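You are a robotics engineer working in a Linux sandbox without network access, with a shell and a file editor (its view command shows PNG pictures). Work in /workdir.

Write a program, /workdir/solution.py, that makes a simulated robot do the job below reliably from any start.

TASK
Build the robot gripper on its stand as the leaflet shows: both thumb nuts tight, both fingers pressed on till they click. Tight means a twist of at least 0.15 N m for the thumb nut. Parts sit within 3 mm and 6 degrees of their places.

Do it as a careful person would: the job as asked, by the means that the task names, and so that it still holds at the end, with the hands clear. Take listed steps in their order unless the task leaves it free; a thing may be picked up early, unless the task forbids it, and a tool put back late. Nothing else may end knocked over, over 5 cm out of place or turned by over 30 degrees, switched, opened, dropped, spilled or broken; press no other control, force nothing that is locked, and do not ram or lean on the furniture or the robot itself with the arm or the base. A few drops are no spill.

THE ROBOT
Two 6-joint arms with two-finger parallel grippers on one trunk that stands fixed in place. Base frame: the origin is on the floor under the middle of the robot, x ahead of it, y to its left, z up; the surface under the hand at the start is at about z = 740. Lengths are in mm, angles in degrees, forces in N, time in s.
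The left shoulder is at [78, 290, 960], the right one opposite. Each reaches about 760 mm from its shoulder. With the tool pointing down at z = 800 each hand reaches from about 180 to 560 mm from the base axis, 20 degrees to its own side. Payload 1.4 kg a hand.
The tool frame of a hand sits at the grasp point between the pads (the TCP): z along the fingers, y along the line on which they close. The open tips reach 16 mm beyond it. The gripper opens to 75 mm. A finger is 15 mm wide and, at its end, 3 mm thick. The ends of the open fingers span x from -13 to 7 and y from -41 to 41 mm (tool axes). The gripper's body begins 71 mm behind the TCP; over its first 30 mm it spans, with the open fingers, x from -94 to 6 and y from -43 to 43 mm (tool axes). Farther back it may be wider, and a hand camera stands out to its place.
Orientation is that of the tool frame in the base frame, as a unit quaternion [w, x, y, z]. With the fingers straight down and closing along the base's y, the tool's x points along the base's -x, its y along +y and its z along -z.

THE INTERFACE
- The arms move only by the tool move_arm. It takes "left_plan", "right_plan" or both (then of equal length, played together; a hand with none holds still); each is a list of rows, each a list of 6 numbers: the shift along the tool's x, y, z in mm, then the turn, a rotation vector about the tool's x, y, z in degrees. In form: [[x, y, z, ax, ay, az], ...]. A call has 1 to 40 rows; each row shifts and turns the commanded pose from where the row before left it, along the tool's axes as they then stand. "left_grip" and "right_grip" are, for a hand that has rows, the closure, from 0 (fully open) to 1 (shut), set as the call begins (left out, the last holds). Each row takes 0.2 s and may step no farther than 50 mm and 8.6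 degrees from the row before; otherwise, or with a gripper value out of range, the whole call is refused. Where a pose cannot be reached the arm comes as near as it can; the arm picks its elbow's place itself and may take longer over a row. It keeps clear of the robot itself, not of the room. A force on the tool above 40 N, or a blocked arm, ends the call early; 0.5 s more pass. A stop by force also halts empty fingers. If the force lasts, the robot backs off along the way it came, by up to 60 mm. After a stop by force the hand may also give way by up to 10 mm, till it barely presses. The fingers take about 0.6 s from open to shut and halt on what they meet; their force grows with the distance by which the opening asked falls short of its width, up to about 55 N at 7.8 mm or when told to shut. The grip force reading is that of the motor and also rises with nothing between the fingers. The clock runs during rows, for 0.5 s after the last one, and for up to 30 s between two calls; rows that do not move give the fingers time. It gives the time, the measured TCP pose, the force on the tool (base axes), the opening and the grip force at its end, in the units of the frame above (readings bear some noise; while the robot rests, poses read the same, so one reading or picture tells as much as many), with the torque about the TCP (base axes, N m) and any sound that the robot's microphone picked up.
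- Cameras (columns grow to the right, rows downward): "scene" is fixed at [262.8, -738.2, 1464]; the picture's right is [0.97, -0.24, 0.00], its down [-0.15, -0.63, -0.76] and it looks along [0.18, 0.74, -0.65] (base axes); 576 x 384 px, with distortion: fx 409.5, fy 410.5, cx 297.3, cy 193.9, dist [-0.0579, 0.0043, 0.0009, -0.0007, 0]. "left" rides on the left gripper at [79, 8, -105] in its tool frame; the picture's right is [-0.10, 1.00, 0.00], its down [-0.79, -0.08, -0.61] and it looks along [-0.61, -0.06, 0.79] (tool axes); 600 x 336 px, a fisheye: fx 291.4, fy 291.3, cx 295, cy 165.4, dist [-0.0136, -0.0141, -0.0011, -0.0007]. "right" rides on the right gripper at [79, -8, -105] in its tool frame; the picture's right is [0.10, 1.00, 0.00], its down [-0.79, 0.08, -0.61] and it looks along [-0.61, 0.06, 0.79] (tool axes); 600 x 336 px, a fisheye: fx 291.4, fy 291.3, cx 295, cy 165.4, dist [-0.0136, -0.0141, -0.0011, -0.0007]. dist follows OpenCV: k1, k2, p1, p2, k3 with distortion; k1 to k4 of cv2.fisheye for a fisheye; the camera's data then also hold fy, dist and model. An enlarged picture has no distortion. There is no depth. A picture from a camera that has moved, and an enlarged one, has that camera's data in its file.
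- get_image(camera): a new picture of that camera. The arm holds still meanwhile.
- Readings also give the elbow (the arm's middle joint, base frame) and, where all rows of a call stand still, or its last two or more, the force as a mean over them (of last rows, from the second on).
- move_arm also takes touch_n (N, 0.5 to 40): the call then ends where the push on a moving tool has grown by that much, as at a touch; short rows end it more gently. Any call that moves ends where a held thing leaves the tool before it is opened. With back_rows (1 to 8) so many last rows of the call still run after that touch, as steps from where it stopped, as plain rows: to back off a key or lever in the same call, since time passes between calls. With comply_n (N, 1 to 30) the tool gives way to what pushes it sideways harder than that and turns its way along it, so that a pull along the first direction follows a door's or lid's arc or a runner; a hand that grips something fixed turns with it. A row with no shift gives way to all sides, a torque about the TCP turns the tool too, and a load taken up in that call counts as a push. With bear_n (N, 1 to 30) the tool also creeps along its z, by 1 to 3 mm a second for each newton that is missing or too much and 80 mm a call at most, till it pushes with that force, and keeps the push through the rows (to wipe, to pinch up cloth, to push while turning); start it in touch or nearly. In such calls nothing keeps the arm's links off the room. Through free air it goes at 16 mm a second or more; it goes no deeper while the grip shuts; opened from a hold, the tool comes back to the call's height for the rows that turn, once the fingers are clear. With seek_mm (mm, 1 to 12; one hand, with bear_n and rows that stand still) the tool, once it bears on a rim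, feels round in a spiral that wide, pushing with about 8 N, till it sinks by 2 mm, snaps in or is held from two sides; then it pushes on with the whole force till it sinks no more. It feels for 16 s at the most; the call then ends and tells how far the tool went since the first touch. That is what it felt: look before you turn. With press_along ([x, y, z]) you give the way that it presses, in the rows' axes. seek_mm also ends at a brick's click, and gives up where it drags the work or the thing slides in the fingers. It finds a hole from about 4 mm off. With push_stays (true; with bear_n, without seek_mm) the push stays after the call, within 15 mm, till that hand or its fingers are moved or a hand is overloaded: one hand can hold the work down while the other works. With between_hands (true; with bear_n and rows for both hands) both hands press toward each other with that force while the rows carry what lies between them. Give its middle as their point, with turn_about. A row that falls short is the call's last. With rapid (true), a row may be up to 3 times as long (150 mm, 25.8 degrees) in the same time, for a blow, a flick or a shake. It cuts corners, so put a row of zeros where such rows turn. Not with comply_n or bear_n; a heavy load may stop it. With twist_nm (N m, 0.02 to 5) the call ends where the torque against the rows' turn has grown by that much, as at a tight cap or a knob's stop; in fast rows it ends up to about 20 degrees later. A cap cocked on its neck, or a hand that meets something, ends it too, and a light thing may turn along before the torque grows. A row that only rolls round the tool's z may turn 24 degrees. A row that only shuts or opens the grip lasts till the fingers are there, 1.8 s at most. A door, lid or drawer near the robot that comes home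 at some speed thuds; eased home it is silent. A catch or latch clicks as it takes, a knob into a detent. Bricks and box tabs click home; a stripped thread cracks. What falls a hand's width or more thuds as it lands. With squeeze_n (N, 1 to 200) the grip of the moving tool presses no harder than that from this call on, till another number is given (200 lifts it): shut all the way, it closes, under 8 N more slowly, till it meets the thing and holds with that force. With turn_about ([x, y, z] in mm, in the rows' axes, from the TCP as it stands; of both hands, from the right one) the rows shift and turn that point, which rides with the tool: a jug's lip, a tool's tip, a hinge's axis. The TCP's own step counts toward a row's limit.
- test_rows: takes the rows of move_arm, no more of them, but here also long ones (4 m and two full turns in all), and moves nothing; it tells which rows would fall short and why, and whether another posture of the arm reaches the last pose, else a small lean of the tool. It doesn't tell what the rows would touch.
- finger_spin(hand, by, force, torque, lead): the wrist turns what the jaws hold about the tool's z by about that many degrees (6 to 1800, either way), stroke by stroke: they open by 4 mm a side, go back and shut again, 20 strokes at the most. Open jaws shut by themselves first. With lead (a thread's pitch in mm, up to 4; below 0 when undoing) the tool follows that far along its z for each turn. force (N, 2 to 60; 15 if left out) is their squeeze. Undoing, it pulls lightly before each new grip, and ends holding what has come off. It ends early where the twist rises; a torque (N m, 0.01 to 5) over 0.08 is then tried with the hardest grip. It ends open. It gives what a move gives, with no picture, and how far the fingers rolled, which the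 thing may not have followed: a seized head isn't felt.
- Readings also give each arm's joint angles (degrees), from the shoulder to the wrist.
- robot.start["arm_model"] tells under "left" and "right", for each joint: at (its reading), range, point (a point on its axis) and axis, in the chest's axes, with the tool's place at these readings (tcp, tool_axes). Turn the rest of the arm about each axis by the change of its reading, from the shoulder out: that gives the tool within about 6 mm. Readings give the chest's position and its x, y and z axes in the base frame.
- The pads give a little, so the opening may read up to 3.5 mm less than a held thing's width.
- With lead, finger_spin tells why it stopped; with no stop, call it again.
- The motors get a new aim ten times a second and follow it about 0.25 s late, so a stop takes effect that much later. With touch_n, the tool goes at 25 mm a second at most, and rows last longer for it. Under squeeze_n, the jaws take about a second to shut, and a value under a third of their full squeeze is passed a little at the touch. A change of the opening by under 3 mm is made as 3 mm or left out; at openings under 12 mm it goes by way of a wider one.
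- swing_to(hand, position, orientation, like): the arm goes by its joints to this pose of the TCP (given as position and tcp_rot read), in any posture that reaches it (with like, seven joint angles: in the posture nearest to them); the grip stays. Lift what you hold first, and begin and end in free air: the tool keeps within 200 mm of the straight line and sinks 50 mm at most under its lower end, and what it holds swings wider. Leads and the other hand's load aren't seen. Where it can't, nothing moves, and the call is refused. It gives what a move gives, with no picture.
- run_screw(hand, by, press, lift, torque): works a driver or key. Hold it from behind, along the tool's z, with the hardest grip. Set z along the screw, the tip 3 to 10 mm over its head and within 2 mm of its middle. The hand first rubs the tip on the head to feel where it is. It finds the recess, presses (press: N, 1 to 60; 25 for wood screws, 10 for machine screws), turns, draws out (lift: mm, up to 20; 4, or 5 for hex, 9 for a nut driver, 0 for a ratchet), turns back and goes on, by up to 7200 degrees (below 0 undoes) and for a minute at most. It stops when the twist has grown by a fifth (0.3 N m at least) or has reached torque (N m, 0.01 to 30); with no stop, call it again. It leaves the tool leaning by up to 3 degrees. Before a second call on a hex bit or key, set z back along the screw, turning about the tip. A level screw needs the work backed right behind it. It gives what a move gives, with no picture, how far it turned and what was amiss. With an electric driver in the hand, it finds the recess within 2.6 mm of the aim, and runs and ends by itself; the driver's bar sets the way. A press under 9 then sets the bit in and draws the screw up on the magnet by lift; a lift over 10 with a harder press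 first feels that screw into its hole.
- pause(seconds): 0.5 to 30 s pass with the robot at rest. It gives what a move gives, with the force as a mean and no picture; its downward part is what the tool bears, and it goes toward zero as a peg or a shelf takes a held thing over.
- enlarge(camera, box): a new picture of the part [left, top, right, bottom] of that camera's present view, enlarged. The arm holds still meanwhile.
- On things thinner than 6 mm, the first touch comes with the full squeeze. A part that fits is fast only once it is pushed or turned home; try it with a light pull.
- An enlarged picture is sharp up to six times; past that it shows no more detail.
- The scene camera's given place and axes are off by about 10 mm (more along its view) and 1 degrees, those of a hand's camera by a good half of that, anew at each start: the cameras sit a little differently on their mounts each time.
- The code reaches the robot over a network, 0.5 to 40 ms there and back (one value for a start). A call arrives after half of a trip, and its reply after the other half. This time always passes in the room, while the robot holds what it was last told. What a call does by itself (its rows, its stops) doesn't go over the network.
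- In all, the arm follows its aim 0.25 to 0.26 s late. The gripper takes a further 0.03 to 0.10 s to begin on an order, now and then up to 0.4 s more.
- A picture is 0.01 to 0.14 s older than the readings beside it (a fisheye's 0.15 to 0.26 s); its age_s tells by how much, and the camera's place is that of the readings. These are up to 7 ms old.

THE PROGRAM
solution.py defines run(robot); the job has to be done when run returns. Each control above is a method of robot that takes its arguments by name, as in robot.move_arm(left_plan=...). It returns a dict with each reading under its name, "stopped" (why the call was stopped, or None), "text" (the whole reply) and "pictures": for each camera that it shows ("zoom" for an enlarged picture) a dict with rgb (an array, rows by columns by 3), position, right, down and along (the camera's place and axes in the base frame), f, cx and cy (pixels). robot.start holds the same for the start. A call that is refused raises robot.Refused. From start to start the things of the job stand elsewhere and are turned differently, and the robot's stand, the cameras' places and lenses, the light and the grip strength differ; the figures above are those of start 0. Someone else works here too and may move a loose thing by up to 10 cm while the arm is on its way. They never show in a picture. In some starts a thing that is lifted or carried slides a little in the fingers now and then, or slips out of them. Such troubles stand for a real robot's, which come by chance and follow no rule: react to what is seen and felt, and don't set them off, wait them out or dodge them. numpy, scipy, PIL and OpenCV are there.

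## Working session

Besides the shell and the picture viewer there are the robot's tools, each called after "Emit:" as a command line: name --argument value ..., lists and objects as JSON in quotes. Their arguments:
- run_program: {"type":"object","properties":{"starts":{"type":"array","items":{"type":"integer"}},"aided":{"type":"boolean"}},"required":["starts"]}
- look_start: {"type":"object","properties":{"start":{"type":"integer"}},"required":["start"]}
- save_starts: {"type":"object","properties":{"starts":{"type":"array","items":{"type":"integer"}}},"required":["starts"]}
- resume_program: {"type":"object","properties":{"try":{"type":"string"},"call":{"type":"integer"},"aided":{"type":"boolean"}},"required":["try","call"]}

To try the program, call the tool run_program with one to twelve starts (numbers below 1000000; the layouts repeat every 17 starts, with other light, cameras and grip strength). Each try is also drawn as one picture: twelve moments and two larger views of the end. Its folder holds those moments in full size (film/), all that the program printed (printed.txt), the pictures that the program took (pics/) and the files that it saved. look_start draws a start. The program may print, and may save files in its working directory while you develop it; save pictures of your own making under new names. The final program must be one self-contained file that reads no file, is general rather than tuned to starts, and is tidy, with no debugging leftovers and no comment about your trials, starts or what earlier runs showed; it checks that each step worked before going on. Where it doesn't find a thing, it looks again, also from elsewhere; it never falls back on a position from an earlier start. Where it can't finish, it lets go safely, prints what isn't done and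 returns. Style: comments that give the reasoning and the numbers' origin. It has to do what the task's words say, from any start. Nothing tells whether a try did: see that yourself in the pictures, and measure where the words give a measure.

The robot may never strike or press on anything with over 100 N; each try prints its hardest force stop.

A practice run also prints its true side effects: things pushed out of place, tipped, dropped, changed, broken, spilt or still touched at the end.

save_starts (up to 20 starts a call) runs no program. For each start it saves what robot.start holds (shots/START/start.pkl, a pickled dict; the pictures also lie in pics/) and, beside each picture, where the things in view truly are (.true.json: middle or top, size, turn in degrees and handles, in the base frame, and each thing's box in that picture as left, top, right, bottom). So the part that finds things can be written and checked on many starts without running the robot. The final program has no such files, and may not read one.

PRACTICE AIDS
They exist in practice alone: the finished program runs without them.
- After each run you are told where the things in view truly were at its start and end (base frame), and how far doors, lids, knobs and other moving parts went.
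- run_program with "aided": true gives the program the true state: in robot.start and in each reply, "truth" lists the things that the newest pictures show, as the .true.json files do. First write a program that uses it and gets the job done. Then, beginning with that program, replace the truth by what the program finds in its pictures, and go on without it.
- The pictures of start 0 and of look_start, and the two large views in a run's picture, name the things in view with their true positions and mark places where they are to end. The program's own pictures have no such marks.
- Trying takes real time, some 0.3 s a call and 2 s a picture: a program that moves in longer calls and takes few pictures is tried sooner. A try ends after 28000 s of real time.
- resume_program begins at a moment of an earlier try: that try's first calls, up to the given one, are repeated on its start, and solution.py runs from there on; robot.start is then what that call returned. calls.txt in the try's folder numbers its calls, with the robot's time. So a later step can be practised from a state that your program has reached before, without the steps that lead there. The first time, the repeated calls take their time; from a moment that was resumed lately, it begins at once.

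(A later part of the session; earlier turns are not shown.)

```bash
cd /workdir; cat src/l_main.py src/k_tilt.py src/k_screw.py
```

```text
from k_tilt import *
import sys  # dev


# ----------------------------------------------------------------------------------------------
# The whole job: the steps in their order, and what to do when one of them goes wrong.
# ----------------------------------------------------------------------------------------------

class Builder(Righter):
    def __init__(self, robot):
        super().__init__(robot)
        self.done = []
        self.doubted = False  # whether a part that no grip fits has had its second look in this step

    def search(self, kind, step=None):
        """Look for a part: in its seat if it went missing there, then round its last place, then everywhere."""
        places, near = self.tiles(35), self.last_seen
        self.last_seen = None
        if near is not None:
            if step and norm((near - step.seat(self)[:3, 3])[:2]) < 40 + kind.model.radius and self.fell_in(step):
                return
            spot = np.r_[near[:2], self.table]
            ring = [spot + rot_z(a) @ [130, 0, 0] for a in (0, 180, 90, 270)]
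            places = [spot] + [p for p in ring if self.walls[1].depth(p + [0, 0, 5]) > 0 and p[0] > 180] + sorted(places, key=lambda p: norm(p - spot))
        if not self.survey(places, None, [kind]) and not self.survey(self.tiles(-25), None, [kind]):
            raise Stuck("the %s is nowhere to be seen" % kind.name)

    def fell_in(self, step):
        """Whether a part that went missing over its seat is to be seen in it or on its rim."""
        thing = Thing(step.kind, step.seat(self))
        cameras = self.watch_with_both(thing)
        self.things.append(thing)
        try:
            self.check_seat(cameras, thing, step, step.rim, 0.3)
        except Halt:
            pass
        self.last_seen = None
        return thing in self.things

    def recover(self):
        """Get both hands free, and know their places again."""
        for arm in self.arms:
            if arm.lost_aim:
                arm.find_aim()
            if arm.held:
                self.check_hold(arm)
            elif arm.opening < 1:
                arm.relax(opening=arm.width + 14)
            if self.gap(arm, arm.joints(), alone=True) < 10:
                self.lift(arm, 25) if arm.held else self.retreat(arm)
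            arm.forget_fix()

    def leg(self, thing, step):
        """Take the next leg of a part's way; tells whether it has arrived. A grip that fails is shunned."""
        try:
            h, site = self.plan(thing, step)
        except Stuck:
            if self.holder(thing):
                self.put_away(self.holder(thing))
            if not self.doubted:
                self.doubted = True
                self.lose(thing, "no grip fits the %s as it seems to lie")
            raise
        part, _, opening = site.choice(h)
        arm, carried = site.arm, site.arm.held is not None
        try:
            if not carried:
                self.fetch(thing, h, site)
            elif site.step:
                self.fit_part(arm, step, part, opening)
            else:
                self.set_down(arm, part, opening)
        except Halt:
            self.shunned.append((arm, site.holds.tools[h], bool(site.step)))
            self.fresh_grip = False
            raise
        for hand in self.arms:
            hand.forget_fix()
        return carried and site.step is step

    def pick(self, kind, step):
        """The part in hand, or else the loose one of a kind that is nearest to the seat."""
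        held = [arm.held[0] for arm in self.arms if arm.held]
        return (held + sorted(self.loose(kind), key=lambda t: norm(t.middle() - step.seat(self)[:3, 3])))[0]

    def bring(self, kind, step=None, thing=None):
        """Bring a part of a kind to its seat, or a given one to a free spot, whatever happens on the way."""
        self.shunned, self.doubted, trouble, moved = [], False, None, []
        for _ in range(24):
            try:
                if trouble:
                    trouble = self.recover()
                if self.last_seen is not None or sum(t.kind is kind and not t.built for t in self.things) == 0:
                    self.search(kind, step)
                if step in self.placed or (not step and thing not in self.things):
                    return
                thing = self.pick(kind, step) if step else thing
                if self.leg(thing, step):
                    return
            except Stuck:
                if not (step and thing and self.make_room(thing, moved)):
                    raise
            except (Halt, self.robot.Refused) as halt:
                LOG('HALT', halt)  # dev
                trouble = halt
        raise Stuck(str(trouble or "the %s never got to its place" % kind.name))

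    def make_room(self, thing, moved):
        """Move the nearest loose neighbour of a part that no grip can get at, of those not moved before."""
        near = [t for t in self.standing([thing] + moved) if t.kind and not t.built and t.kind not in (BOARD, MAST, COVER)
                and norm(t.middle() - thing.middle()) < 130 + t.model.radius]
        if near and thing in self.standing():
            moved.append(min(near, key=lambda t: norm(t.middle() - thing.middle()) - t.model.radius))
            self.move_aside(moved[-1])
            return True
        return False

    def move_aside(self, thing):
        try:
            self.bring(thing.kind, thing=thing)
        except Stuck:
            self.let_go()

    def fasten(self, step):
        for attempt in range(4):
            try:
                return self.tighten(step)
            except (Halt, self.robot.Refused):
                LOG('HALT', sys.exc_info()[1])  # dev
                if attempt == 3:
                    raise
                self.recover()

    def set_aside(self):
        """Take loose parts away from the stand while they can still be reached."""
        for thing in self.walled_in():
            self.move_aside(thing)

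    def build(self):
        for arm in self.arms:
            arm.find_aim()
        self.find_all()
        self.set_aside()
        for step in STEPS:
            self.bring(step.kind, step)
            if step.thread:
                self.fasten(step)
            self.done.append(step)
        self.final_check()

    def final_check(self):
        """Right the fingers in turn, till both are found in place. Their racks mesh with one pinion, so work on
        one may stir the other."""
        calm, misses = 0, {}
        for step in PAD_STEPS * 3:
            if calm < 2:
                try:
                    self.recover()
                    misses[step] = self.pad_miss(self.watch_with_both(self.placed[step], 15), step)
                    if norm(misses[step]) > PAD_MISS:
                        calm, misses[step] = 0, self.right_finger(step)
                    calm = calm + 1 if norm(misses[step]) <= PAD_MISS else 0
                except (Halt, self.robot.Refused):
                    LOG('HALT', sys.exc_info()[1])  # dev
                    calm = 0
        self.done = [step for step in self.done if norm(misses.get(step, np.zeros(2))) < 3]

    def let_go(self):
        """Put a part that is still in hand on the table."""
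        for arm in self.arms:
            for _ in range(3):
                try:
                    self.recover()
                    if arm.held:
                        self.leg(arm.held[0], None)
                except (Halt, self.robot.Refused):
                    continue

    def withdraw(self):
        """Leave everything standing, with both hands empty and far from it."""
        self.let_go()
        for arm in self.arms + self.arms[:1]:
            self.park(arm)


def run(robot):
    builder = Builder(robot)
    try:
        builder.build()
    except (Halt, robot.Refused) as halt:
        print("Stopped:", halt)
    finally:
        builder.withdraw()
        left = [step.kind.name for step in STEPS if step not in builder.done]
        print("Not done: " + ", ".join(left) if left else "The gripper is built.")
from k_screw import *


# ----------------------------------------------------------------------------------------------
# Righting the fingers. A finger with its pad overhangs its rack, and tips inward by the 4 degrees
# that the rack's play allows, which is 5 mm at the pad. It stands upright only once the rack lies
# against the channel's inner wall, where friction holds it.
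# ----------------------------------------------------------------------------------------------

PAD_MISS = 2.0  # mm: the task allows 3, and two cameras measure to about 0.5
PAD_OPENING = 52.0  # clears a pad that is 6 mm off its place by 8 mm
RACK_TEETH = np.array([0, 0, -57.0])  # their height in a pad's frame


class Righter(Screwer):
    def map_upright(self, step):
        """Put a pad, its finger and its rack on the map as upright, wherever they are along the channel."""
        slid = shift(*self.slide(step.on, self.placed[step.on]))
        for lower in (step.on.on, step.on, step):
            self.placed[lower].pose = slid @ lower.nominal(self)

    def pad_miss(self, cameras, step):
        """Look how far a pad's middle is off its place, with its finger: along the channel, and inward."""
        self.map_upright(step)
        self.observe(cameras, self.placed[step], step, 0.7, 25)
        miss = apply(inv(step.nominal(self)) @ step.seat(self), PAD.model.middle)[:2]
        LOG('FINAL', PAD_STEPS.index(step), miss, delta_of(inv(step.on.on.nominal(self)) @ self.placed[step.on.on].pose), self.offset(self.placed[step], step)[1])  # dev
        return miss

    def flank_pad(self, step):
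        """Bring a hand's open jaws to both sides of a pad, across the channel. Gives the cameras, that
        hand's first, and the tool's pose in the pad's frame."""
        self.map_upright(step)
        pad, across = self.placed[step], Holds([hold for hold in holds_of(PAD).found if abs(hold[0][1, 1]) > 0.9])
        _, h, site = self.easiest_grip(pad, pad.pose, across)
        if not site:
            raise Stuck("no hand gets at the finger pad")
        arm, tool = site.arm, site.choice(h)[1]
        hold, backed = inv(pad.pose) @ tool, tool @ shift(0, 0, -STANDOFF)
        cameras = [arm] + self.post_watcher(arm, [tool, backed], pad, shift(0, 0, -15) @ pad.pose)
        arm.forget_fix()
        self.travel(arm, arm.chain.joints(backed), PAD_OPENING, rest=0)
        arm.find_aim()
        self.pad_miss(cameras, step)
        arm.glide(tool, 16, rest=2)
        return cameras, hold

    def bring_tips(self, arm, goal):
        """Bring the jaws' tips to within half a millimetre of a point, sideways."""
        for _ in range(3):
            tips = apply(arm.tool(), PINCH)
            if norm((goal - tips) / [0.5, 0.5, 2]) < 1:
                break
            arm.nudge(tips, np.r_[goal - tips, 0, 0, 0], np.array([0.4, 0.4, 1.5, 2, 2, 2]))

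    def wedge(self, arm, step, hold, along):
        """Slide the pad in the jaws to a place along the channel, and push its rack to the wall. Gives how
        far inward of upright that leaves the pad."""
        place = step.nominal(self)
        miss = lambda: apply(inv(place) @ arm.tool() @ inv(hold), PAD.model.middle)[:2] - [along, 0]
        for force in (1.5, 2.0, 3.0):  # N: the rack's friction is about 0.3, and that of the arm's joints hides 1
            if abs(miss()[0]) > 1:
                self.bring_tips(arm, apply(arm.tool(), PINCH) - miss()[0] * place[:3, 0])
            arm.push(apply(place, RACK_TEETH), force * place[:3, 1], 2)
            LOG(' pushed', force, miss(), arm.width)  # dev
            if abs(miss()[0]) < 1.2 and miss()[1] > 0.3:
                break
        return miss()[1]

    def right_finger(self, step):
        """Grip a pad with its finger tipped a little outward, and wedge its rack. The play between the parts
        lets the pad come in by some 4 mm meanwhile, less if the hand leans outward. It should end just inward
        of upright, since from outward the finger would fall back with a swing. Gives the pad's miss."""
        cameras, hold = self.flank_pad(step)
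        arm, outward = cameras[0], 1.5
        miss = self.pad_miss(cameras, step)
        for _ in range(5):
            if norm(miss) <= PAD_MISS or arm.lost_aim:
                break
            tool = step.nominal(self) @ about(PAD.model.middle, np.array([miss[0], -2.4, 0, outward, 0, 0])) @ hold
            arm.glide(tool, 4)
            self.bring_tips(arm, apply(tool, PINCH))
            arm.wait(4, opening=0, squeeze_n=SQUEEZE)
            # The finger trails its pad by half a millimetre.
            inward = self.wedge(arm, step, hold, -0.5 * np.sign(miss[0]) * (abs(miss[0]) > 1.1))
            outward = np.clip(outward + inward - 1.4, -1, 7)
            arm.relax(2)
            arm.wait(8, PAD_OPENING)
            arm.find_aim()
            miss = self.pad_miss(cameras, step)
        self.retreat(arm)
        return miss
from j_work import *


# ----------------------------------------------------------------------------------------------
# Running a thumb nut down. Most studs lie beyond the reach of an upright hand, so the hand leans
# and swings round the stud, stroke by stroke.
# ----------------------------------------------------------------------------------------------

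NUT_OPENING = 35.0  # leaves 6 mm on each side of the head for the swing back
SWING_STEP = 6.0  # degrees
PITCH = 1.0  # mm a turn
TWIST = 0.3  # N m: the task asks for 0.15, and the joints' friction blurs the reading by about 0.1


class Screwer(Fitter):
    def best_swing(self, thing, seat):
        """The arm, and the tool's poses in the nut's frame, of the longest clockwise swing that is free."""
        tried, best = [], (0.0, None, None)
        for arm, slant in product(self.arms, range(-45, 46, 5)):
            R = rot_y(180 + slant)
            holds = poses(spin(2, -np.arange(0, 720, SWING_STEP)), (0, 0, 0)) @ pose(R, 14 * Z - R @ PINCH)
            margins = [arm.margin(arm.chain.joints(shift(0, 0, up) @ seat @ holds)) for up in (-6, 0, 25)]
            tried.append((arm, holds, np.min(margins, 0) > 5, 1 - abs(slant) / 150))
        for arm, holds, usable, worth in sorted(tried, key=lambda t: -t[3] * len(longest_run(t[2]))):
            run = longest_run(usable)
            if len(run) * worth <= best[0]:
                break
            tools = shift(0, 0, -6) @ seat @ holds[run]
            run = run[longest_run([self.hand_gap(T, NUT_OPENING, [thing]) > 2.5
                                   and self.link_gap(arm, arm.chain.joints(T)) > 8 for T in tools])]
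            best = max(best, (len(run) * worth, arm, holds[run]), key=lambda b: b[0])
        if best[0] < 8:
            raise Stuck("no hand can turn the thumb nut")
        LOG('swing', best[1].side, SWING_STEP * (len(best[2]) - 1), 180 - lean(best[2][0]))  # dev
        return best[1:]

    def stroke(self, arm, tools, hard):
        """Grip at the first of some tool poses, swing through them, and let go. The end of a hard stroke
        is slow, as the robot feels a twist only then; tells whether that twist came to TWIST."""
        path, tight = arm.chain.joints(tools), False
        quick = path[-8 if hard else -1::-3][::-1]
        arm.follow(np.vstack([np.tile(path[0], (4, 1)), quick]), 0, free=False, rapid=True, squeeze_n=200 if hard else 22)
        if hard and arm.relax():
            arm.follow(path[-7:], rest=0, free=False, twist_nm=TWIST)
            tight = "torque" in (arm.reply["stopped"] or "")
        LOG('  stroke', hard, tight, arm.width, arm.moment[2], arm.read[5])  # dev
        arm.relax(opening=NUT_OPENING)
        if arm.lost_aim:
            arm.find_aim()
        return tight

    def tighten(self, step):
        """Run a nut down with a light grip, watching its height. Then turn it with the hardest grip until
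        the robot has twice felt the twist. The jaws slip at about 0.5 N m, which does the thread no harm."""
        thing, seat = self.placed[step], step.seat(self)
        thing.pose = seat @ shift(0, 0, self.offset(thing, step)[1][2])
        arm, holds = self.best_swing(thing, seat)
        cameras = [arm] + self.post_watcher(arm, seat @ holds[::3], thing, thing.pose)
        self.travel(arm, arm.chain.joints(shift(0, 0, 25) @ seat @ holds[0]), NUT_OPENING, rest=0)
        descent = PITCH * SWING_STEP * (len(holds) - 1) / 360
        felt, expected = 0, np.inf
        for _ in range(9):
            arm.find_aim()
            self.observe(cameras, thing, step, 0.4)
            height = self.offset(thing, step)[1][2] + step.thread
            LOG(' nut at', height, expected)  # dev
            hard = height < 1.0 or height > expected + 0.6 or felt > 0
            for _ in range(int(max(2.2 if hard else min(height - 0.2, 2.2), 1.01 * descent) / descent)):
                thing.pose = seat @ shift(0, 0, max(height, 0) - step.thread)
                self.swing_back(arm, thing.pose @ holds)
                felt = felt + 1 if self.stroke(arm, thing.pose @ holds, hard) else 0
                expected = height = height - descent * (felt == 0)
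                if felt >= 2 and height < 2:
                    thing.pose = seat @ shift(0, 0, -step.thread)
                    return self.retreat(arm)
        self.retreat(arm)
        raise Stuck("a thumb nut won't get tight")

    def swing_back(self, arm, tools):
        """Bring the open hand to the first of the poses of a swing, by way of those in between."""
        now = norm((tools[:, :3, :3] - arm.tool()[:3, :3]).reshape(-1, 9)).argmin()
        if now > 3:
            arm.follow(arm.chain.joints(tools[:now - 2:3][::-1]), free=False, rapid=True)
        else:
            arm.glide(tools[0], 9)


def longest_run(flags):
    """The indices of the longest stretch of true flags."""
    edges = np.flatnonzero(np.diff(np.r_[0, flags, 0])).reshape(-1, 2)
    return np.arange(*max(edges, key=lambda e: e[1] - e[0], default=(0, 0)))
```

```bash
cd /workdir; cat src/i_grasp.py
```

```text
from h_find import *


# ----------------------------------------------------------------------------------------------
# Choosing grips: which arm takes a part how, and whether it has to set it down on the way.
# ----------------------------------------------------------------------------------------------

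STANDOFF = 55.0  # the hand stops this far short of a part, to look at it
REGRASP = 7.0  # what setting a part down and taking it anew costs, on the scale of the grips' costs
# Turns of a hand out of true that the closing jaws make good: one jaw raised, more lean, another heading.
SKEWS = np.array(list(product((0, -8, 8, -16, 16), (0, -3.3, 3.3), (0, -10, 10, -20, 20, -28, 28))), float)
LOOSE = RACK, FINGER, PAD, MAST, CAMERA  # these have play in their seats, and give way to a light touch
STACKED = MOTOR, SHELL, DECK, COVER  # these lie flat, but the later steps push them about by some 0.6 mm
CAPS = PAD, CAMERA  # these slip over the tip of a tall part, which a push would rock


class Stuck(Halt):
    """There is no way on from here that the planner knows."""


class Holds:
    """Ways to hold a part: for each the tool's pose in the part's frame, the width and a cost."""

    def __init__(self, found, taken=False):
        self.found = found
        self.tools, self.widths, self.costs = (np.array(v, float) for v in zip(*found))
        self.corners = np.array([hand_corners(w + 10) for w in self.widths])
        self.taken = np.arange(len(found)) >= len(found) - taken  # the last one may be the grip that a hand has now


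def own_depth(model, T, width):
    """How far a hand at T, in a part's frame, keeps off that part; its body has to keep 4 mm more."""
    inside = apply(inv(T), model.skin())
    return min(hand_depth(inside, width).min(), BODY_BULK.depth(inside).min() - 4)


@lru_cache(maxsize=None)
def holds_of(kind):
    found = []
    for axis, width, point, cost in kind.grips:
        for y in (axis, -axis):
            for angle in range(0, 360, 10):
                z = turn(angle * y) @ np.roll(axis, 1)
                R = np.c_[np.cross(y, z), y, z]
                T = pose(R, point - R @ PINCH)
                found.append((T, width, cost))
                # Where the part lies too low for that, the jaws take less of it and keep 2.5 mm off the table.
                # Of the thin cover that leaves very little.
                for rest in kind.rests:
                    rise = 2.5 - apply(rest @ T, hand_corners(width))[:, 2].min()
                    if 0.7 < rise < 9 and abs(rest[2, :3] @ y) < 0.1 and rest[2, :3] @ z < -0.5:
                        found.append((shift(*rise * rest[2, :3]) @ T, width, cost + 0.2 * rise + 4 * (kind is COVER)))
    # The jaws have to close on the right place even if the hand comes 2 mm too far.
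    return Holds([(T, width, cost) for T, width, cost in found if own_depth(kind.model, T @ shift(0, 0, 2), width) > -0.6])


def skewed(tools, widths, skews):
    """Rows of tool poses, each row turned about the jaws' tips by one of the skews. The higher jaw keeps its height."""
    tips = tools @ np.r_[PINCH, 1]
    tips[..., 2] -= np.abs(np.sin(np.radians(skews[:, :1]))) * widths / 2
    facing = spin(2, np.degrees(np.arctan2(-tools[..., 0, 1], tools[..., 1, 1])))
    roll, pitch, yaw = (spin(k, skews[:, k, None]) for k in range(3))
    R = facing @ yaw @ roll @ pitch @ np.swapaxes(facing, -1, -2) @ tools[..., :3, :3]
    return poses(R, tips[..., :3] - R @ PINCH)


class Site:
    """A pose at which an arm is to take or leave a part, with a cost for each hold. The costs come
    from the reach alone at first; check() adds what the surroundings allow."""

    def __init__(self, room, arm, thing, holds, W, extra=0.0, step=None, skews=SKEWS[:1]):
        self.room, self.arm, self.thing, self.holds, self.step = room, arm, thing, holds, step
        self.parts, self.checked = np.tile(W @ thing.kind.turns, (len(skews), 1, 1)), {}
        skews = np.repeat(skews, len(thing.kind.turns), 0)
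        self.skewed = np.hypot(skews[:, 0], skews[:, 2])
        self.tools = self.parts[:, None] @ holds.tools
        if skews.any():
            self.tools = skewed(self.tools, holds.widths, skews)
        floor = (holds.corners @ self.tools[..., 2, :3, None])[..., 0].min(-1) + self.tools[..., 2, 3] - room.table
        rise = np.clip(2.2 - floor, 0, 3.0 * skews.any())
        self.tools[..., 2, 3] += rise
        floor += rise
        usable = (self.tools[..., 2, 2] < -0.15) & (floor > np.where(holds.taken, -10, 1.8))
        tools = self.tools[usable]
        raised, backed = shift(0, 0, step.clear + 8 if step else 30) @ tools, tools @ shift(0, 0, -STANDOFF)
        q = [arm.chain.joints(T) for T in ([tools, raised] if step else [tools, raised, backed])]
        margin = np.min([arm.margin(angles) for angles in q], 0)
        margin += 2.5 * np.broadcast_to(holds.taken, usable.shape)[usable]
        leaning = np.degrees(np.arccos(np.clip(-tools[:, 2, 2], -1, 1)))
        # The camera sees best from 20 to 60 degrees above a part; from straight above the jaws hide its foot.
        view = np.degrees(np.arcsin(unit(tools[:, :3, :3] @ (arm.mount()[:3, 3] - PINCH))[:, 2]))
        cost = (leaning / 45) ** 2 + (np.maximum(16 - margin, 0) / 7) ** 2 + np.maximum(4 - floor[usable], 0) / 2
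        cost += np.maximum(np.abs(view - 40) - 22, 0) / (7 if step else 25) + np.maximum(5 - view, 0) / 4
        if step:
            # A nearly stretched arm makes poor small moves.
            cost += (np.maximum(arm.chain.crank + 32 - q[0][:, 2], 0) / 7) ** 2
            cost += (np.maximum(view - 60, 0) / 8) ** 2 * (thing.kind in CAPS)
        self.table = np.full(usable.shape, np.inf)
        self.table[usable] = np.where(margin > 4, cost, np.inf)
        # The wider a part is, the likelier friction keeps it askew in the jaws.
        self.table += (self.skewed[:, None] / 8) ** 1.5 * np.maximum(holds.widths / 18, 1) + rise + extra
        self.costs = self.table.min(0)

    def check(self, h):
        """Settle the cost of a hold, and the best of the part's equal turns for it."""
        room, width, best = self.room, self.holds.widths[h], (np.inf, None, None)
        least = 0.3 if self.holds.taken[h] else 2.0
        for s in np.argsort(self.table[:, h]):
            if self.table[s, h] >= best[0]:
                break
            T = self.tools[s, h]
            if self.step:
                way = [shift(0, 0, up) @ T for up in np.arange(self.step.drop(self.holds.tools[h], width), self.step.clear + 8, 15)]
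            else:
                way = [T, T @ shift(0, 0, -0.4 * STANDOFF), T @ shift(0, 0, -STANDOFF), shift(0, 0, 15) @ T]
            shut = min([room.hand_gap(W, width, [self.thing], floor=False) for W in way[:None if self.step else 1]], default=0.0)
            for spare, dearer in ((12, 0), (7, 0.7)) if self.step else ((22, 0), (11, 1.0)):
                opening, gap = min(width + spare + self.skewed[s] / 2, OPEN), shut
                if self.skewed[s]:
                    gap = min(gap, own_depth(self.thing.model, inv(self.parts[s]) @ T, opening))
                for W in way:
                    if gap >= least:
                        gap = min(gap, room.hand_gap(W, opening, [self.thing], floor=False))
                cost = self.table[s, h] + dearer + (max(7 - gap, 0) / 3) ** 2
                if gap >= least and cost < best[0] and room.link_gap(self.arm, self.arm.chain.joints(T)) > 8:
                    best = min(best, (cost + self.blind(s, T), s, opening), key=lambda b: b[0])
        self.costs[h], self.checked[h] = best[0], best[1:]

    def blind(self, s, T):
        """The cost of what other things hide of the part from the hand's camera."""
        skin, up = self.thing.model.skin(), shift(0, 0, self.step.rim + 3 if self.step else 0)
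        marks = apply(up @ self.parts[s], skin[::len(skin) // 24])
        eyes = [(up @ T @ shift(0, 0, -back) @ self.arm.mount())[:3, 3] for back in ((0,) if self.step else (0, STANDOFF))]
        return 12 * np.mean([self.room.hidden(eye, marks, [self.thing]).mean() ** 2 for eye in eyes])

    def choice(self, h):
        """The part's pose, the tool's pose and the opening for a checked hold."""
        s, opening = self.checked[h]
        return self.parts[s], self.tools[s, h], opening


class Planner(Finder):
    def __init__(self, robot):
        super().__init__(robot)
        self.placed = {}  # the part that each finished step has put in
        self.shunned = []  # grips that have failed in this step: (arm, tool's pose in the part, whether at the seat)
        self.fresh_grip = False  # whether the grip that a hand has now is yet to fail

    def free_spots(self, thing):
        """The roomiest place in each of five strips of the table, from right to left."""
        spots = []
        for middle in (-280, -130, 0, 130, 280):
            grid = np.array([(x, middle + y, self.table + 8) for x in range(240, 481, 20) for y in range(-60, 61, 20)])
            room = np.min([bulk_of(t.model).depth(apply(inv(t.pose), grid)) - (50 if t is self.stand else 0)
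                           for t in self.standing([thing])]
                          + [wall.depth(grid) - 40 for wall in self.walls] + [self.inland(grid) + 20], 0)
            score = np.minimum(room, thing.model.radius + 60) - 0.1 * norm(grid[:, :2] - [340, middle])
            if room[score.argmax()] > 0.3 * thing.model.radius + 15:
                spots.append(grid[score.argmax()] - [0, 0, 8])
        return spots

    def stopovers(self, thing):
        """Poses in which a part could be set down, with what each costs beyond a plain regrasp."""
        kind, found = thing.kind, []
        for spot in self.free_spots(thing):
            for k, rest in enumerate(kind.rests):
                upright = abs(rest[2, 2]) > 0.99
                for angle in range(0, (kind.period or 1) if upright else 360, 30):
                    W = pose(rot_z(angle)) @ rest
                    W = shift(*spot) @ shift(*-apply(W, kind.model.middle)[:2]) @ W
                    if self.inland(apply(W, kind.model.corners)).min() > 0 and self.part_gap(kind.model, W, [thing], floor=False) > 15:
                        cost = (k > (kind is FINGER)) + 2.0 * (kind is BOARD) + max(300 - spot[0], 0) / 40
                        found.append((W, cost))
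        return found

    def plan(self, thing, step=None):
        """The next leg of the cheapest way to bring a part to its seat, or with no step to a free spot:
        (hold, site), where it is to be taken or, if it is in hand, left. Holds like the shunned ones cost more."""
        holds, holder = holds_of(thing.kind), self.holder(thing)
        if holder:
            holds = Holds(holds.found + [(inv(holder.held[1]), holder.span, 0.0)], taken=True)
        own = np.array([np.where(holds.taken, np.inf, holds.costs)] * 2)

        def site(arm, W, at=None, **more):
            failed = [(thing.kind.turns @ T)[:, None, :3, :3] for one, T, seated in self.shunned if one is arm and seated == bool(at)]
            alike = sum(np.linalg.norm(holds.tools[:, :3, :3] - R, axis=(2, 3)).min(0) < 0.4 for R in failed)
            extra = (REGRASP + 2 if at else 2.5) * alike * ~(holds.taken & self.fresh_grip)
            return Site(self, arm, thing, holds, W, extra, at, **more)

        starts = None if holder else [site(arm, thing.pose) for arm in self.arms]
        cost, sites = np.inf, [[], []]
        if step:
            sites = [[site(arm, step.seat(self), step)] for arm in self.arms]
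            cost, path = self.cheapest(holder, starts, sites, np.zeros(1), own)
        if cost > REGRASP + 4:
            stops = self.stopovers(thing)
            sites = [known + [Site(self, arm, thing, holds, *s) for s in stops] for arm, known in zip(self.arms, sites)]
            final = np.r_[0, np.full(len(stops), np.inf)] if step else np.zeros(len(stops))
            cost, path = self.cheapest(holder, starts, sites, final, own)
            if cost > 2 * REGRASP + 12 and not holder and (thing.kind.period or lean(thing.pose) > 20):
                starts = [site(arm, thing.pose, skews=SKEWS) for arm in self.arms]
                cost, path = self.cheapest(holder, starts, sites, final, own)
        if cost == np.inf:
            raise Stuck("no grip brings the %s to its place" % thing.kind.name)
        LOG('plan', thing, cost, [(s.arm.side[0], 'seat' if s.step else s.choice(h)[0][:2, 3].round(), int(holds.widths[h]), round(180 - lean(s.choice(h)[1])), s.costs[h]) + (('skew', s.skewed[s.checked[h][0]]) if s.skewed[s.checked[h][0]] else ()) for h, s in path])  # dev
        S.path = path  # dev
        return path[0]

    def cheapest(self, holder, starts, sites, final, own):
        """Shortest path over sites and holds. sites lists the same poses for each arm, and final is 0
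        for those where the path may end. The sites on the best path are checked until it stands."""
        between = np.array([[site.costs for site in row] for row in sites]).reshape(2, len(final), own.shape[1])
        for _ in range(3000 if len(final) else 0):
            # With n regrasps left: the cost to come for a part left at each site, and for one in hand.
            onward, ahead = [final], [(between + final[:, None]).min(1)]
            for _ in range(3 if final.max() > 0 else 0):
                onward.append(np.minimum(final, (between + (own + ahead[-1])[:, None]).min((0, 2)) + REGRASP))
                ahead.append((between + onward[-1][:, None]).min(1))
            if holder:
                total = np.full(own.shape, np.inf)
                total[self.arms.index(holder), -1] = ahead[-1][self.arms.index(holder), -1]
            else:
                total = np.array([site.costs for site in starts]) + own + ahead[-1]
            if total.min() == np.inf:
                break
            a, h = np.unravel_index(total.argmin(), total.shape)
            path = [] if holder else [(a, None, h)]
            for n in reversed(range(len(onward))):
                m = (between[a, :, h] + onward[n]).argmin()
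                path.append((a, m, h))
                if final[m] == 0:
                    break
                a, h = np.unravel_index((between[:, m] + own + ahead[n - 1]).argmin(), own.shape)
                path.append((a, m, h))
            legs = [(h, starts[a] if m is None else sites[a][m]) for a, m, h in path]
            if all(h in site.checked for h, site in legs):
                return total.min(), legs
            for (a, m, h), (_, site) in zip(path, legs):
                if h not in site.checked:
                    site.check(h)
                    if m is not None:
                        between[a, m, h] = site.costs[h]
        return np.inf, None

    def easiest_grip(self, thing, W, holds):
        """The best of some holds on a part at W: (cost, hold, site)."""
        best = np.inf, None, None
        for arm in self.arms:
            site = Site(self, arm, thing, holds, W)
            for h in np.argsort(site.costs + holds.costs):
                if site.costs[h] + holds.costs[h] >= best[0]:
                    break
                site.check(h)
                best = min(best, (site.costs[h] + holds.costs[h], h, site), key=lambda b: b[0])
        return best

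    def walled_in(self):
        """Loose parts by the stand that the growing gripper would shut off before their turn."""
        found, things, placed = [], self.things, self.placed
        self.things, self.placed = [t for t in things if t.built or not t.kind], dict(placed)
        for step in (s for s in STEPS if s not in placed):
            near = [t for t in things if t.kind is step.kind and not t.built and norm(t.middle() - self.stand.middle()) < 170]
            found += [t for t in near if t not in found and self.easiest_grip(t, t.pose, holds_of(t.kind))[0] > 6]
            self.placed[step] = Thing(step.kind, step.seat(self))
            self.things.append(self.placed[step])
        self.things, self.placed = things, placed
        return found


# ----------------------------------------------------------------------------------------------
# The leaflet's steps.
# ----------------------------------------------------------------------------------------------

class Step:
    """Put a part at a place in the stand's frame, or in the frame of the part from an earlier step.

    rim: the height over the seat at which the part meets its guide; play: how far off it may be there.
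    clear: the height from which it is lowered straight. flush: it is as wide as what it sits on."""

    def __init__(self, kind, place, rim, play, clear=0.0, flush=False, on=None, thread=0.0):
        self.kind, self.place, self.rim, self.play, self.flush, self.on = kind, place, rim, play, flush, on
        self.clear, self.thread, self.click = max(clear, rim + 10), thread, kind is FINGER
        self.socket = np.array([0, -10.15 * self.click, 0])  # where the part is best pushed

    def seat(self, room):
        return (room.placed[self.on].pose if self.on else room.stand.pose) @ self.place

    def nominal(self, room):
        """The seat, if all that lies under it were exactly in its place."""
        return (self.on.nominal(room) if self.on else room.stand.pose) @ self.place

    def drop(self, hold, width):
        """The part is let go 2 mm under this height, to slide home by itself: a cap, and a flush part
        in jaws that reach below it. 0 for a part that is pushed home."""
        if self.flush:
            return max(0.0, 2.0 - apply(hold, hand_corners(width))[:, 2].min())
        return 4.0 if self.kind in CAPS else 0.0

    def past(self, drop):
        """Under this height a part is surely in its guide."""
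        return max(drop + 1.5, self.rim - (3 if self.kind in CAPS else 4))


HALF = pose(rot_z(180))
MOTOR_STEP = Step(MOTOR, shift(0, 0, 37.6), 10, 0.5, clear=25)
DECK_STEP = Step(DECK, shift(0, 0, 79.9), 35.4, 1.2, flush=True)
RACK_STEPS = [Step(RACK, T @ shift(-16, -17.5, 6), 10.6, 0.6, clear=32, on=DECK_STEP) for T in (np.eye(4), HALF)]
FINGER_STEPS = [Step(FINGER, shift(-5.5, 9.55, 21.5), 12.5, 1.0, on=step) for step in RACK_STEPS]
PAD_STEPS = [Step(PAD, shift(0, 8.46, 43.6), 22.4, 0.7, on=step) for step in FINGER_STEPS]
MAST_STEP = Step(MAST, shift(0, -58, 30.2), 14, 0.7)
STEPS = [MOTOR_STEP,
         Step(CAPACITOR, shift(32, 0, 37.6), 7.8, 0.5, clear=45),
         Step(BOARD, shift(-32, 0, 37.6), 10.7, 0.5, clear=45),
         Step(SHELL, shift(0, 0, 33.9), 3.7, 1.3, clear=92),
         DECK_STEP,
         Step(PINION, shift(0, 0, 48.3), 9.7, 1.0, on=MOTOR_STEP),
         *RACK_STEPS,
         Step(COVER, shift(0, 0, 96.5), 23.4, 1.0, flush=True),
         *[Step(NUT, shift(x, 0, 108.3), 7, 1.0, thread=6.0) for x in STUDS],
         *FINGER_STEPS,
         *PAD_STEPS,
         MAST_STEP,
         Step(CAMERA, shift(0, 0, 51), 9, 1.0, on=MAST_STEP)]
```

```bash
cd /workdir; cat src/f_space.py src/g_look.py
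```

```text
from e_arm import *
from itertools import islice, product


# ----------------------------------------------------------------------------------------------
# The room round the arms: what stands where, how much air a pose leaves, and ways through it.
# ----------------------------------------------------------------------------------------------

FAR = 40.0  # gaps are not told apart beyond this
CELL = 10.0  # surface points are first tried in bunches of this size
BUNCH = 0.87 * CELL  # how far a point may lie from its bunch's middle
LIFTS = [(4, 0), (8, 0), (14, 0), (10, 10), (22, 0), (16, 16), (30, 10), (20, 30)]  # degrees: up, and back
SIDESTEPS = np.array([length * rot_z(a) @ rot_y(slant) @ Z for length in (35, 90) for slant in (0, 25, 55, 85)
                      for a in range(0, 360, 45 if slant else 360)])


class Thing:
    """Something that stands on the table or in the gripper being built. kind is None for a fixture."""

    def __init__(self, kind, where, model=None, likely=1.0):
        self.kind, self.pose, self.model = kind, where, model or kind.model
        self.likely = likely  # how well the pictures bear it out, from 0 to 1
        self.built = False

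    def middle(self):
        return apply(self.pose, self.model.middle)

    def __repr__(self): return '%s@%s/%.2f' % (self.kind.name if self.kind else 'fix', self.middle().round().astype(int).tolist(), self.likely)  # dev


class Bulk:
    """Convex pieces packed into one array, for a quick lower bound of the distance to them."""

    def __init__(self, pieces):
        planes = [(p if isinstance(p, Hull) else Hull(p.corners)).planes for p in pieces]
        most = max(len(p) for p in planes)
        self.planes = np.array([np.resize(p, (most, 4)) for p in planes], np.float32)

    def depth(self, points):
        return (self.planes[..., :3] @ points.T.astype(np.float32) + self.planes[..., 3:]).max(1).min(0)


JAW_BULK, BODY_BULK = Bulk(ONE_JAW.pieces), Bulk(PALM.pieces + CAMERA_BOOM.pieces)


@lru_cache(maxsize=None)
def bulk_of(model):
    return Bulk(model.pieces)


@lru_cache(maxsize=None)
def bunches(model):
    """The middles of the cells that a model's skin passes through, and each skin point's cell."""
    cells, index = np.unique(np.floor(model.skin() / CELL), axis=0, return_inverse=True)
    return (cells + 0.5) * CELL, index.ravel()


def hand_depth(points, width):
    folded = np.c_[points[:, 0], np.abs(points[:, 1]) - width / 2, points[:, 2]]
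    return np.minimum(JAW_BULK.depth(folded), BODY_BULK.depth(points))


def hand_corners(width):
    jaw = ONE_JAW.corners + [0, width / 2, 0]
    return np.vstack([jaw, jaw * [1, -1, 1], PALM.corners, CAMERA_BOOM.corners])


def least_depth(depth, model, T):
    """The least of depth(points) over the skin of a model that stands at T."""
    middles, index = bunches(model)
    rough = depth(apply(T, middles))
    near = rough < min(rough.min() + 2 * BUNCH, FAR + BUNCH)
    return float(depth(apply(T, model.skin()[near[index]])).min()) if near.any() else FAR


HAND_BALLS = np.array([(-44, 0, -115, 45), (-44, 0, -65, 80), (-15, 35, -20, 35), (-15, -35, -20, 35),
                       (0, 0, 0, 45), (35, 0, -110, 25), (86, 0, -113, 28)], float)
BALL_RADII = np.r_[55, 55, 50, 50, 50, 50, 42, 42, 42, HAND_BALLS[:, 3]]


def arm_balls(arm, q):
    """The middles of balls that cover an arm: nine for its links, then those of the hand."""
    (shoulder, elbow, hinge, wrist), turns = arm.chain.links(q)
    middles = [(shoulder + elbow) / 2] + [elbow + s * (hinge - elbow) for s in (0, 0.25, 0.5, 0.75, 1)]
    middles += [wrist + s * turns[1][..., 0] for s in (0, 55, -55)]
    middles += [wrist + turns[3] @ (arm.chain.hand + ball[:3]) for ball in HAND_BALLS]
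    return np.stack(middles, -2)


class Room:
    def __init__(self, robot):
        self.robot = robot
        self.arms = [Arm(robot, side) for side in ("left", "right")]
        self.table = 740.0
        self.things = []
        self.walls = [block((-200, 125), 420, (0, 1000))]  # the robot's trunk and shoulder beam
        self.random = np.random.default_rng(1)

    def other(self, arm):
        return self.arms[arm is self.arms[0]]

    def holder(self, thing):
        return next((arm for arm in self.arms if arm.held and arm.held[0] is thing), None)

    def standing(self, skip=()):
        held = [arm.held[0] for arm in self.arms if arm.held]
        return [t for t in self.things if t not in skip and t not in held]

    def hand_gap(self, T, width, skip=(), floor=True):
        """Air between a hand and the table, the walls and the things."""
        corners = apply(T, hand_corners(width))
        gap = min([FAR] + [wall.depth(corners).min() for wall in self.walls])
        if floor:
            gap = min(gap, corners[:, 2].min() - self.table)
        back = inv(T)
        things = self.standing(skip)
        if things:
            reach = hand_depth(apply(back, [t.middle() for t in things]), width)
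            for thing, distance in zip(things, reach):
                if distance - thing.model.radius < gap:
                    gap = min(gap, least_depth(lambda p: hand_depth(p, width), thing.model, back @ thing.pose))
        return gap

    def part_gap(self, model, T, skip=(), floor=True):
        """Air between a part at T and everything else."""
        corners = apply(T, model.corners)
        gap = min([FAR] + [wall.depth(corners).min() for wall in self.walls])
        if floor:
            gap = min(gap, corners[:, 2].min() - self.table)
        for thing in self.standing(skip):
            if norm(thing.middle() - apply(T, model.middle)) - thing.model.radius - model.radius < gap:
                gap = min(gap, least_depth(bulk_of(model).depth, thing.model, inv(T) @ thing.pose))
        return gap

    def hidden(self, eye, marks, skip=()):
        """Which of some points lie behind a thing, seen from an eye."""
        lost, middle = np.zeros(len(marks), bool), marks.mean(0)
        for thing in self.standing(skip):
            if norm(thing.middle() - (eye + middle) / 2) < thing.model.radius + norm(eye - middle) / 2:
                lost |= thing.model.hit(apply(inv(thing.pose), eye), (marks - eye) @ thing.pose[:3, :3])[0] < 0.99
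        return lost

    def link_gap(self, arm, q):
        """Air round the forearm and the wrist."""
        balls, radii = arm_balls(arm, q)[3:9], BALL_RADII[3:9]
        gap = min([FAR, (balls[:, 2] - radii).min() - self.table] + [(w.depth(balls) - radii).min() for w in self.walls[1:]])
        for thing in self.standing():
            if (norm(balls - thing.middle()) - radii).min() - thing.model.radius < gap:
                gap = min(gap, (bulk_of(thing.model).depth(apply(inv(thing.pose), balls)) - radii).min())
        return gap

    def arms_gap(self, arm, q, other_q=None):
        """Air between the two arms and their loads, for one or many joint angles q of the first."""
        covers = []
        for one, angles in ((arm, q), (self.other(arm), self.other(arm).joints() if other_q is None else other_q)):
            balls, radii = arm_balls(one, angles), BALL_RADII
            if one.held:
                thing, grip = one.held
                load = (one.chain.tool(angles) @ np.r_[apply(grip, thing.model.middle), 1])[..., None, :3]
                balls, radii = np.concatenate([balls, load], -2), np.r_[radii, thing.model.radius]
            covers.append((balls, radii))
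        (a, ra), (b, rb) = covers
        return (norm(a[..., None, :] - b) - ra[:, None] - rb).min((-2, -1))

    def gap(self, arm, q, alone=False):
        """Air round an arm, as it is now opened and laden, at joint angles q."""
        T = arm.chain.tool(q)
        gap = min(self.hand_gap(T, arm.width if arm.held else max(arm.width, arm.opening)), self.link_gap(arm, q))
        if arm.held:
            gap = min(gap, self.part_gap(arm.held[0].model, T @ arm.held[1]))
        return gap if alone else min(gap, self.arms_gap(arm, q) - 10)

    def route(self, arm, goal, tight=False):
        """Corners of a free way in joint space, or None. It keeps air all round; near an end that has
        less, the air only has to grow with the distance from that end. tight: make do with less air."""
        start, (air, growth) = arm.joints(), (10.0, 0.07) if tight else (22.0, 0.2)
        ends = [(arm.chain.tool(q)[:3, 3], self.gap(arm, q)) for q in (start, goal)]
        least_margin = min(3.0, arm.margin(start), arm.margin(goal)) - 0.5

        def free(a, b):
            path = np.linspace(a, b, int(np.abs((b - a) * [10, 10, 8, 5, 4, 2.5]).sum() / 16) + 2)
            if arm.margin(path).min() < least_margin:
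                return False
            for q in path[np.argsort(np.arange(len(path)) % 4, kind="stable")]:
                place = arm.chain.tool(q)[:3, 3]
                if self.gap(arm, q) < min([air] + [gap - 1.0 + growth * norm(place - end) for end, gap in ends]):
                    return False
            return True

        def raised(q, by, back):
            """Lifted from the shoulder, which is always in reach, and drawn in by the elbow."""
            q = q + [0, -by - back, 1.3 * back, -0.3 * back, 0, 0]
            return np.clip(q, arm.chain.limits[:, 0] + 6, arm.chain.limits[:, 1] - 6)

        def ways_out(q, sidestep):
            """(cost, corners) of free ways up from an end, if need be after a straight step into more air."""
            firsts = [[q]]
            if sidestep:
                steps = arm.chain.joints(poses(np.eye(3), SIDESTEPS) @ arm.chain.tool(q))
                steps = sorted(steps[arm.margin(steps) > least_margin], key=lambda p: -self.gap(arm, p))
                firsts += [[q, p] for p in islice((p for p in steps if free(q, p)), 2)]
            ways = [(6 * len(first), first) for first in firsts]
            ways += [(cost + by + back / 2, way + [raised(way[-1], by, back)]) for cost, way in ways for by, back in LIFTS]
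            return [(cost, way) for cost, way in ways if len(way) == 1 or free(*way[-2:])]

        if free(start, goal):
            return [goal]
        for sidestep in (False, True):
            pairs = product(ways_out(start, sidestep), ways_out(goal, sidestep))
            for (_, out), (_, into) in sorted(pairs, key=lambda pair: pair[0][0] + pair[1][0])[1:200]:
                if free(out[-1], into[-1]):
                    return out[1:] + into[::-1]
        return None

    def travel(self, arm, goal, opening=None, rest=1):
        """Bring an arm to joint angles by a free way; the other arm makes room where it has to."""
        if not arm.margin(goal) > 0:
            raise Halt("out of the %s arm's reach" % arm.side)
        if arm.lost_aim and self.gap(arm, arm.joints()) > 20:
            arm.find_aim()
        corners = self.route(arm, goal) if self.arms_gap(arm, goal) > 25 else None
        if corners is None and not self.other(arm).held and self.park(self.other(arm)):
            corners = self.route(arm, goal)
        corners = corners or self.route(arm, goal, tight=True)
        if corners is None:
            raise Halt("no free way for the %s arm" % arm.side)
        if not arm.follow(arm.paced(corners), opening, rest):
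            raise Halt("the %s arm met something on its way" % arm.side)

    def park(self, arm):
        """Draw an arm back to its own side, high over the table."""
        goal = np.array([-12.0, 0.0, 85.0, 75.0, 90.0, 0.0])
        corners = self.route(arm, goal) or self.route(arm, goal, tight=True)
        return corners is not None and arm.follow(arm.paced(corners), rest=0)
from f_space import *
from scipy.optimize import least_squares


# ----------------------------------------------------------------------------------------------
# Looking: where to put a camera, finding the stand, and learning the arms' errors from it.
# ----------------------------------------------------------------------------------------------

def lock_on(picture, model, guesses, reach, hiders, spread):
    """A model's pose in the camera from rough guesses: slide each over the picture, fit the best ones."""
    slid = sorted(((*best_shift(picture, [(model, T)], reach, hiders), T) for T in guesses), key=lambda s: -s[1])
    found = []
    for change, _, T in slid[:3]:
        result = fit([(picture, model, hiders)], lambda v: [change @ T @ delta(v)], spread)
        found.append((change @ T @ delta(result.values), result))
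    return max(found, key=lambda f: f[1].share)


def on_plane(picture, pixels, height):
    """Where the lines of sight through pixels meet a level plane (base frame)."""
    rays = picture.rays(pixels) @ picture.pose[:3, :3].T
    return picture.pose[:3, 3] + rays * ((height - picture.pose[2, 3]) / np.minimum(rays[..., 2:], -1e-3))


class Sight(Room):
    def __init__(self, robot):
        super().__init__(robot)
        self.stand = None
        self.sightings = []  # (arm, joints, slack, stand's pose in the camera, weight matrix)
        self.jaw_sightings = []  # (arm, tool's pose in the camera, weight matrix)

    def viewpoints(self, arm, target, distance, elevation, aside=(-8, 8), above=(6, 16), count=3000):
        """Reachable joint angles that point the camera at a target, with each one's camera place.

        The target is put above the picture's middle by some degrees, where the jaws don't hide it."""
        draw = lambda span: self.random.uniform(*span, count)
        to = target - arm.chain.foot
        # At no pitch and roll the camera looks level, and upside down as it does on a hand that hangs.
        level = np.array([[0.0, 0, 1], [1, 0, 0], [0, 1, 0]])
        gaze = spin(2, np.degrees(np.arctan2(to[1], to[0])) + draw((-100, 100))) @ spin(1, draw(elevation))
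        axes = gaze @ spin(0, draw((-35, 35))) @ level @ spin(0, -draw(above)) @ spin(1, draw(aside))
        places = target - gaze[:, :, 0] * draw(distance)[:, None]
        q = arm.chain.joints(poses(axes, places) @ inv(arm.mount()))
        good = arm.margin(q) > 5
        return q[good], places[good]

    def go_first(self, arm, candidates, costs, accept=None, tries=250):
        """Go to the cheapest joint angles that are free, acceptable and have a way to them."""
        ways = 0
        for k in np.argsort(costs)[:tries]:
            q = candidates[k]
            if self.gap(arm, q, alone=True) < 25 or (self.other(arm).held and self.arms_gap(arm, q) < 40):
                continue
            if accept is None or accept(q):
                try:
                    self.travel(arm, q, rest=2)
                    return True
                except Halt:
                    ways += 1
                    if ways == 4 or arm.lost_aim:
                        break
        return False

    def effort(self, arm, q):
        """Roughly the seconds of travel to joint angles, and more if the other arm has to move away."""
        crowded = norm(arm.chain.tool(q)[..., :3, 3] - self.other(arm).tool()[:3, 3]) < 260
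        return np.abs((q - arm.joints()) * [10, 10, 8, 5, 5, 5]).max(-1) / 200 + 2.0 * crowded

    def look_at(self, arm, target, radius, distance, elevation):
        """A picture of a place from the nearest free viewpoint, or None."""
        q, _ = self.viewpoints(arm, target, distance, elevation)
        return arm.picture(target, radius) if self.go_first(arm, q, self.effort(arm, q)) else None

    # The stand -------------------------------------------------------------------------------

    def find_stand(self):
        """The stand is the one big blue thing. Until it is found, the hands stay 230 mm over the table,
        clear of its 115 mm studs, and short of the leaflet."""
        for x, y, pitch in ((290, 130, 0), (330, 250, 12), (260, 60, 15), (380, 330, 0)):
            for arm in self.arms:
                side = -arm.chain.sign
                tool = pose(rot_z(-25 * side) @ rot_y(180 - pitch), (x, y * side, self.table + 250))
                self.travel(arm, arm.chain.joints(tool), OPEN, rest=2)
                picture = arm.picture(apply(arm.camera(), [0, 0, 100.0]), 1e3)
                if self.spot_stand(picture):
                    return
        raise Halt("the stand is nowhere to be seen")

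    def spot_stand(self, picture):
        blue = picture.tints["navy"].astype(np.uint8)
        _, _, boxes, middles = cv2.connectedComponentsWithStats(cv2.dilate(blue, np.ones((9, 9), np.uint8)))
        for k in 1 + np.argsort(-boxes[1:, 4])[:2]:
            place = on_plane(picture, middles[k], self.table)
            guesses = [inv(picture.pose) @ pose(rot_z(a), place) for a in range(0, 360, 6)]
            T, result = lock_on(picture, STAND, guesses, 0.15 * picture.f, [picture.hand], [30] * 3 + [5] * 3)
            if result.share > 0.45 and result.counts[0] > 80:
                seen = picture.pose @ T
                self.stand = Thing(None, pose(rot_z(heading(seen)), (*seen[:2, 3], self.table + FEET)), STAND)
                self.things.append(self.stand)
                self.note_stand(picture, T, result)
                return True
        return False

    def note_stand(self, picture, T, result):
        # The arm's pose repeats to about 0.6 mm and 0.1 degrees, however sharp the picture is.
        doubt = result.covariance + np.diag(np.repeat([0.6, 0.1], 3) ** 2)
        self.sightings.append((picture.arm, picture.read, picture.slack, T, np.linalg.inv(np.linalg.cholesky(doubt))))
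        self.adjust()

    def see_jaws(self, arm):
        """The jaws in the hand's own camera tie that camera to the tool."""
        picture = arm.picture(arm.tool()[:3, 3], 70)
        model, T = picture.hand
        slid = best_shift(picture, [picture.hand], 0.12 * picture.f)[0] @ T
        T = pose(T[:3, :3], slid[:3, 3])
        result = fit([(picture, model, ())], lambda v: [T @ delta(v)], [4] * 3 + [0.8] * 3, reaches=(14, 10, 6, 3))
        if result.share > 0.35:
            doubt = result.covariance + np.diag(np.repeat([0.3, 0.4], 3) ** 2)
            self.jaw_sightings.append((arm, T @ delta(result.values), np.linalg.inv(np.linalg.cholesky(doubt))))

    def adjust(self):
        """Find the errors of both arms, and the stand's place, that explain all sightings best."""
        guess = self.stand.pose
        count = len(USUAL_ERRORS)

        def unpack(v):
            errors = {arm: USUAL_ERRORS + ERROR_SPREAD * v[k * count:][:count] for k, arm in enumerate(self.arms)}
            x, y, z, a = v[-4:]
            return errors, pose(rot_z(heading(guess) + 5 * a), (guess[0, 3] + 50 * x, guess[1, 3] + 50 * y, 740 + FEET + 0.7 * z))

        def misses(v):
            errors, stand = unpack(v)
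            out = [v]
            for arm in self.arms:
                mount = arm.mount(errors[arm])
                own = [s for s in self.sightings if s[0] is arm]
                if own:
                    q, slack = np.array([s[1] for s in own]), np.array([s[2] for s in own])
                    cameras = arm.true_chain(errors[arm]).tool(q + arm.bias(q, slack, errors[arm])) @ mount
                    out += [s[4] @ delta_of(inv(camera @ s[3]) @ stand) for s, camera in zip(own, cameras)]
                out += [weight @ delta_of(inv(mount @ T)) for a, T, weight in self.jaw_sightings if a is arm]
            return np.concatenate(out)

        start = np.r_[np.concatenate([(arm.errors - USUAL_ERRORS) / ERROR_SPREAD for arm in self.arms]), np.zeros(4)]
        errors, self.stand.pose = unpack(least_squares(misses, start, loss="soft_l1", f_scale=2.5, max_nfev=15).x)
        self.table = self.stand.pose[2, 3] - FEET
        for arm in self.arms:
            arm.errors = errors[arm]
            arm.forget_fix()

    def calibrate(self, views=5):
        """The readings put a hand several degrees from where it is, so each arm looks at the stand from
        postures as unlike as possible. The first views are from far off, while the errors are unknown."""
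        for arm in self.arms:
            self.see_jaws(arm)
        for arm in self.arms:
            visited = []
            for attempt in range(2 * views):
                known = sum(s[0] is arm for s in self.sightings)
                if known >= views:
                    break
                target = apply(self.stand.pose, [0, -10, 45.0])
                q, _ = self.viewpoints(arm, target, (330, 420) if known < 2 else (230, 400),
                                       (40, 75) if known < 2 else (22, 85), aside=(-20, 20), above=(4, 18))
                tips = arm.chain.tool(q)[:, :3, 3]
                high = (tips[:, 2] > self.table + (190 if known < 2 else 125)) & (tips[:, 0] < target[0] + 30)
                q = q[high]
                novelty = np.min([norm((q - v) * [2, 1, 1, 1, 1, 0.6]) for v in visited or [arm.joints()]], 0)
                if not self.go_first(arm, q, -novelty if visited else novelty):
                    continue
                visited.append(arm.joints())
                picture = arm.picture(target, 130 if known < 2 else 100)
                T = inv(picture.pose) @ self.stand.pose
                guesses = [T @ pose(rot_z(a)) for a in ((0, -3, 3, -6, 6) if known < 3 else (0,))]
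                T, result = lock_on(picture, STAND, guesses, (0.2 if known < 3 else 0.06) * picture.f,
                                    [picture.hand], [15] * 3 + [3] * 3)
                if result.share > 0.45 and result.counts[0] > 100:
                    self.note_stand(picture, T, result)
            if sum(s[0] is arm for s in self.sightings) < 3:
                raise Halt("the %s camera can't make out the stand" % arm.side)
            self.see_jaws(arm)
            self.adjust()
```

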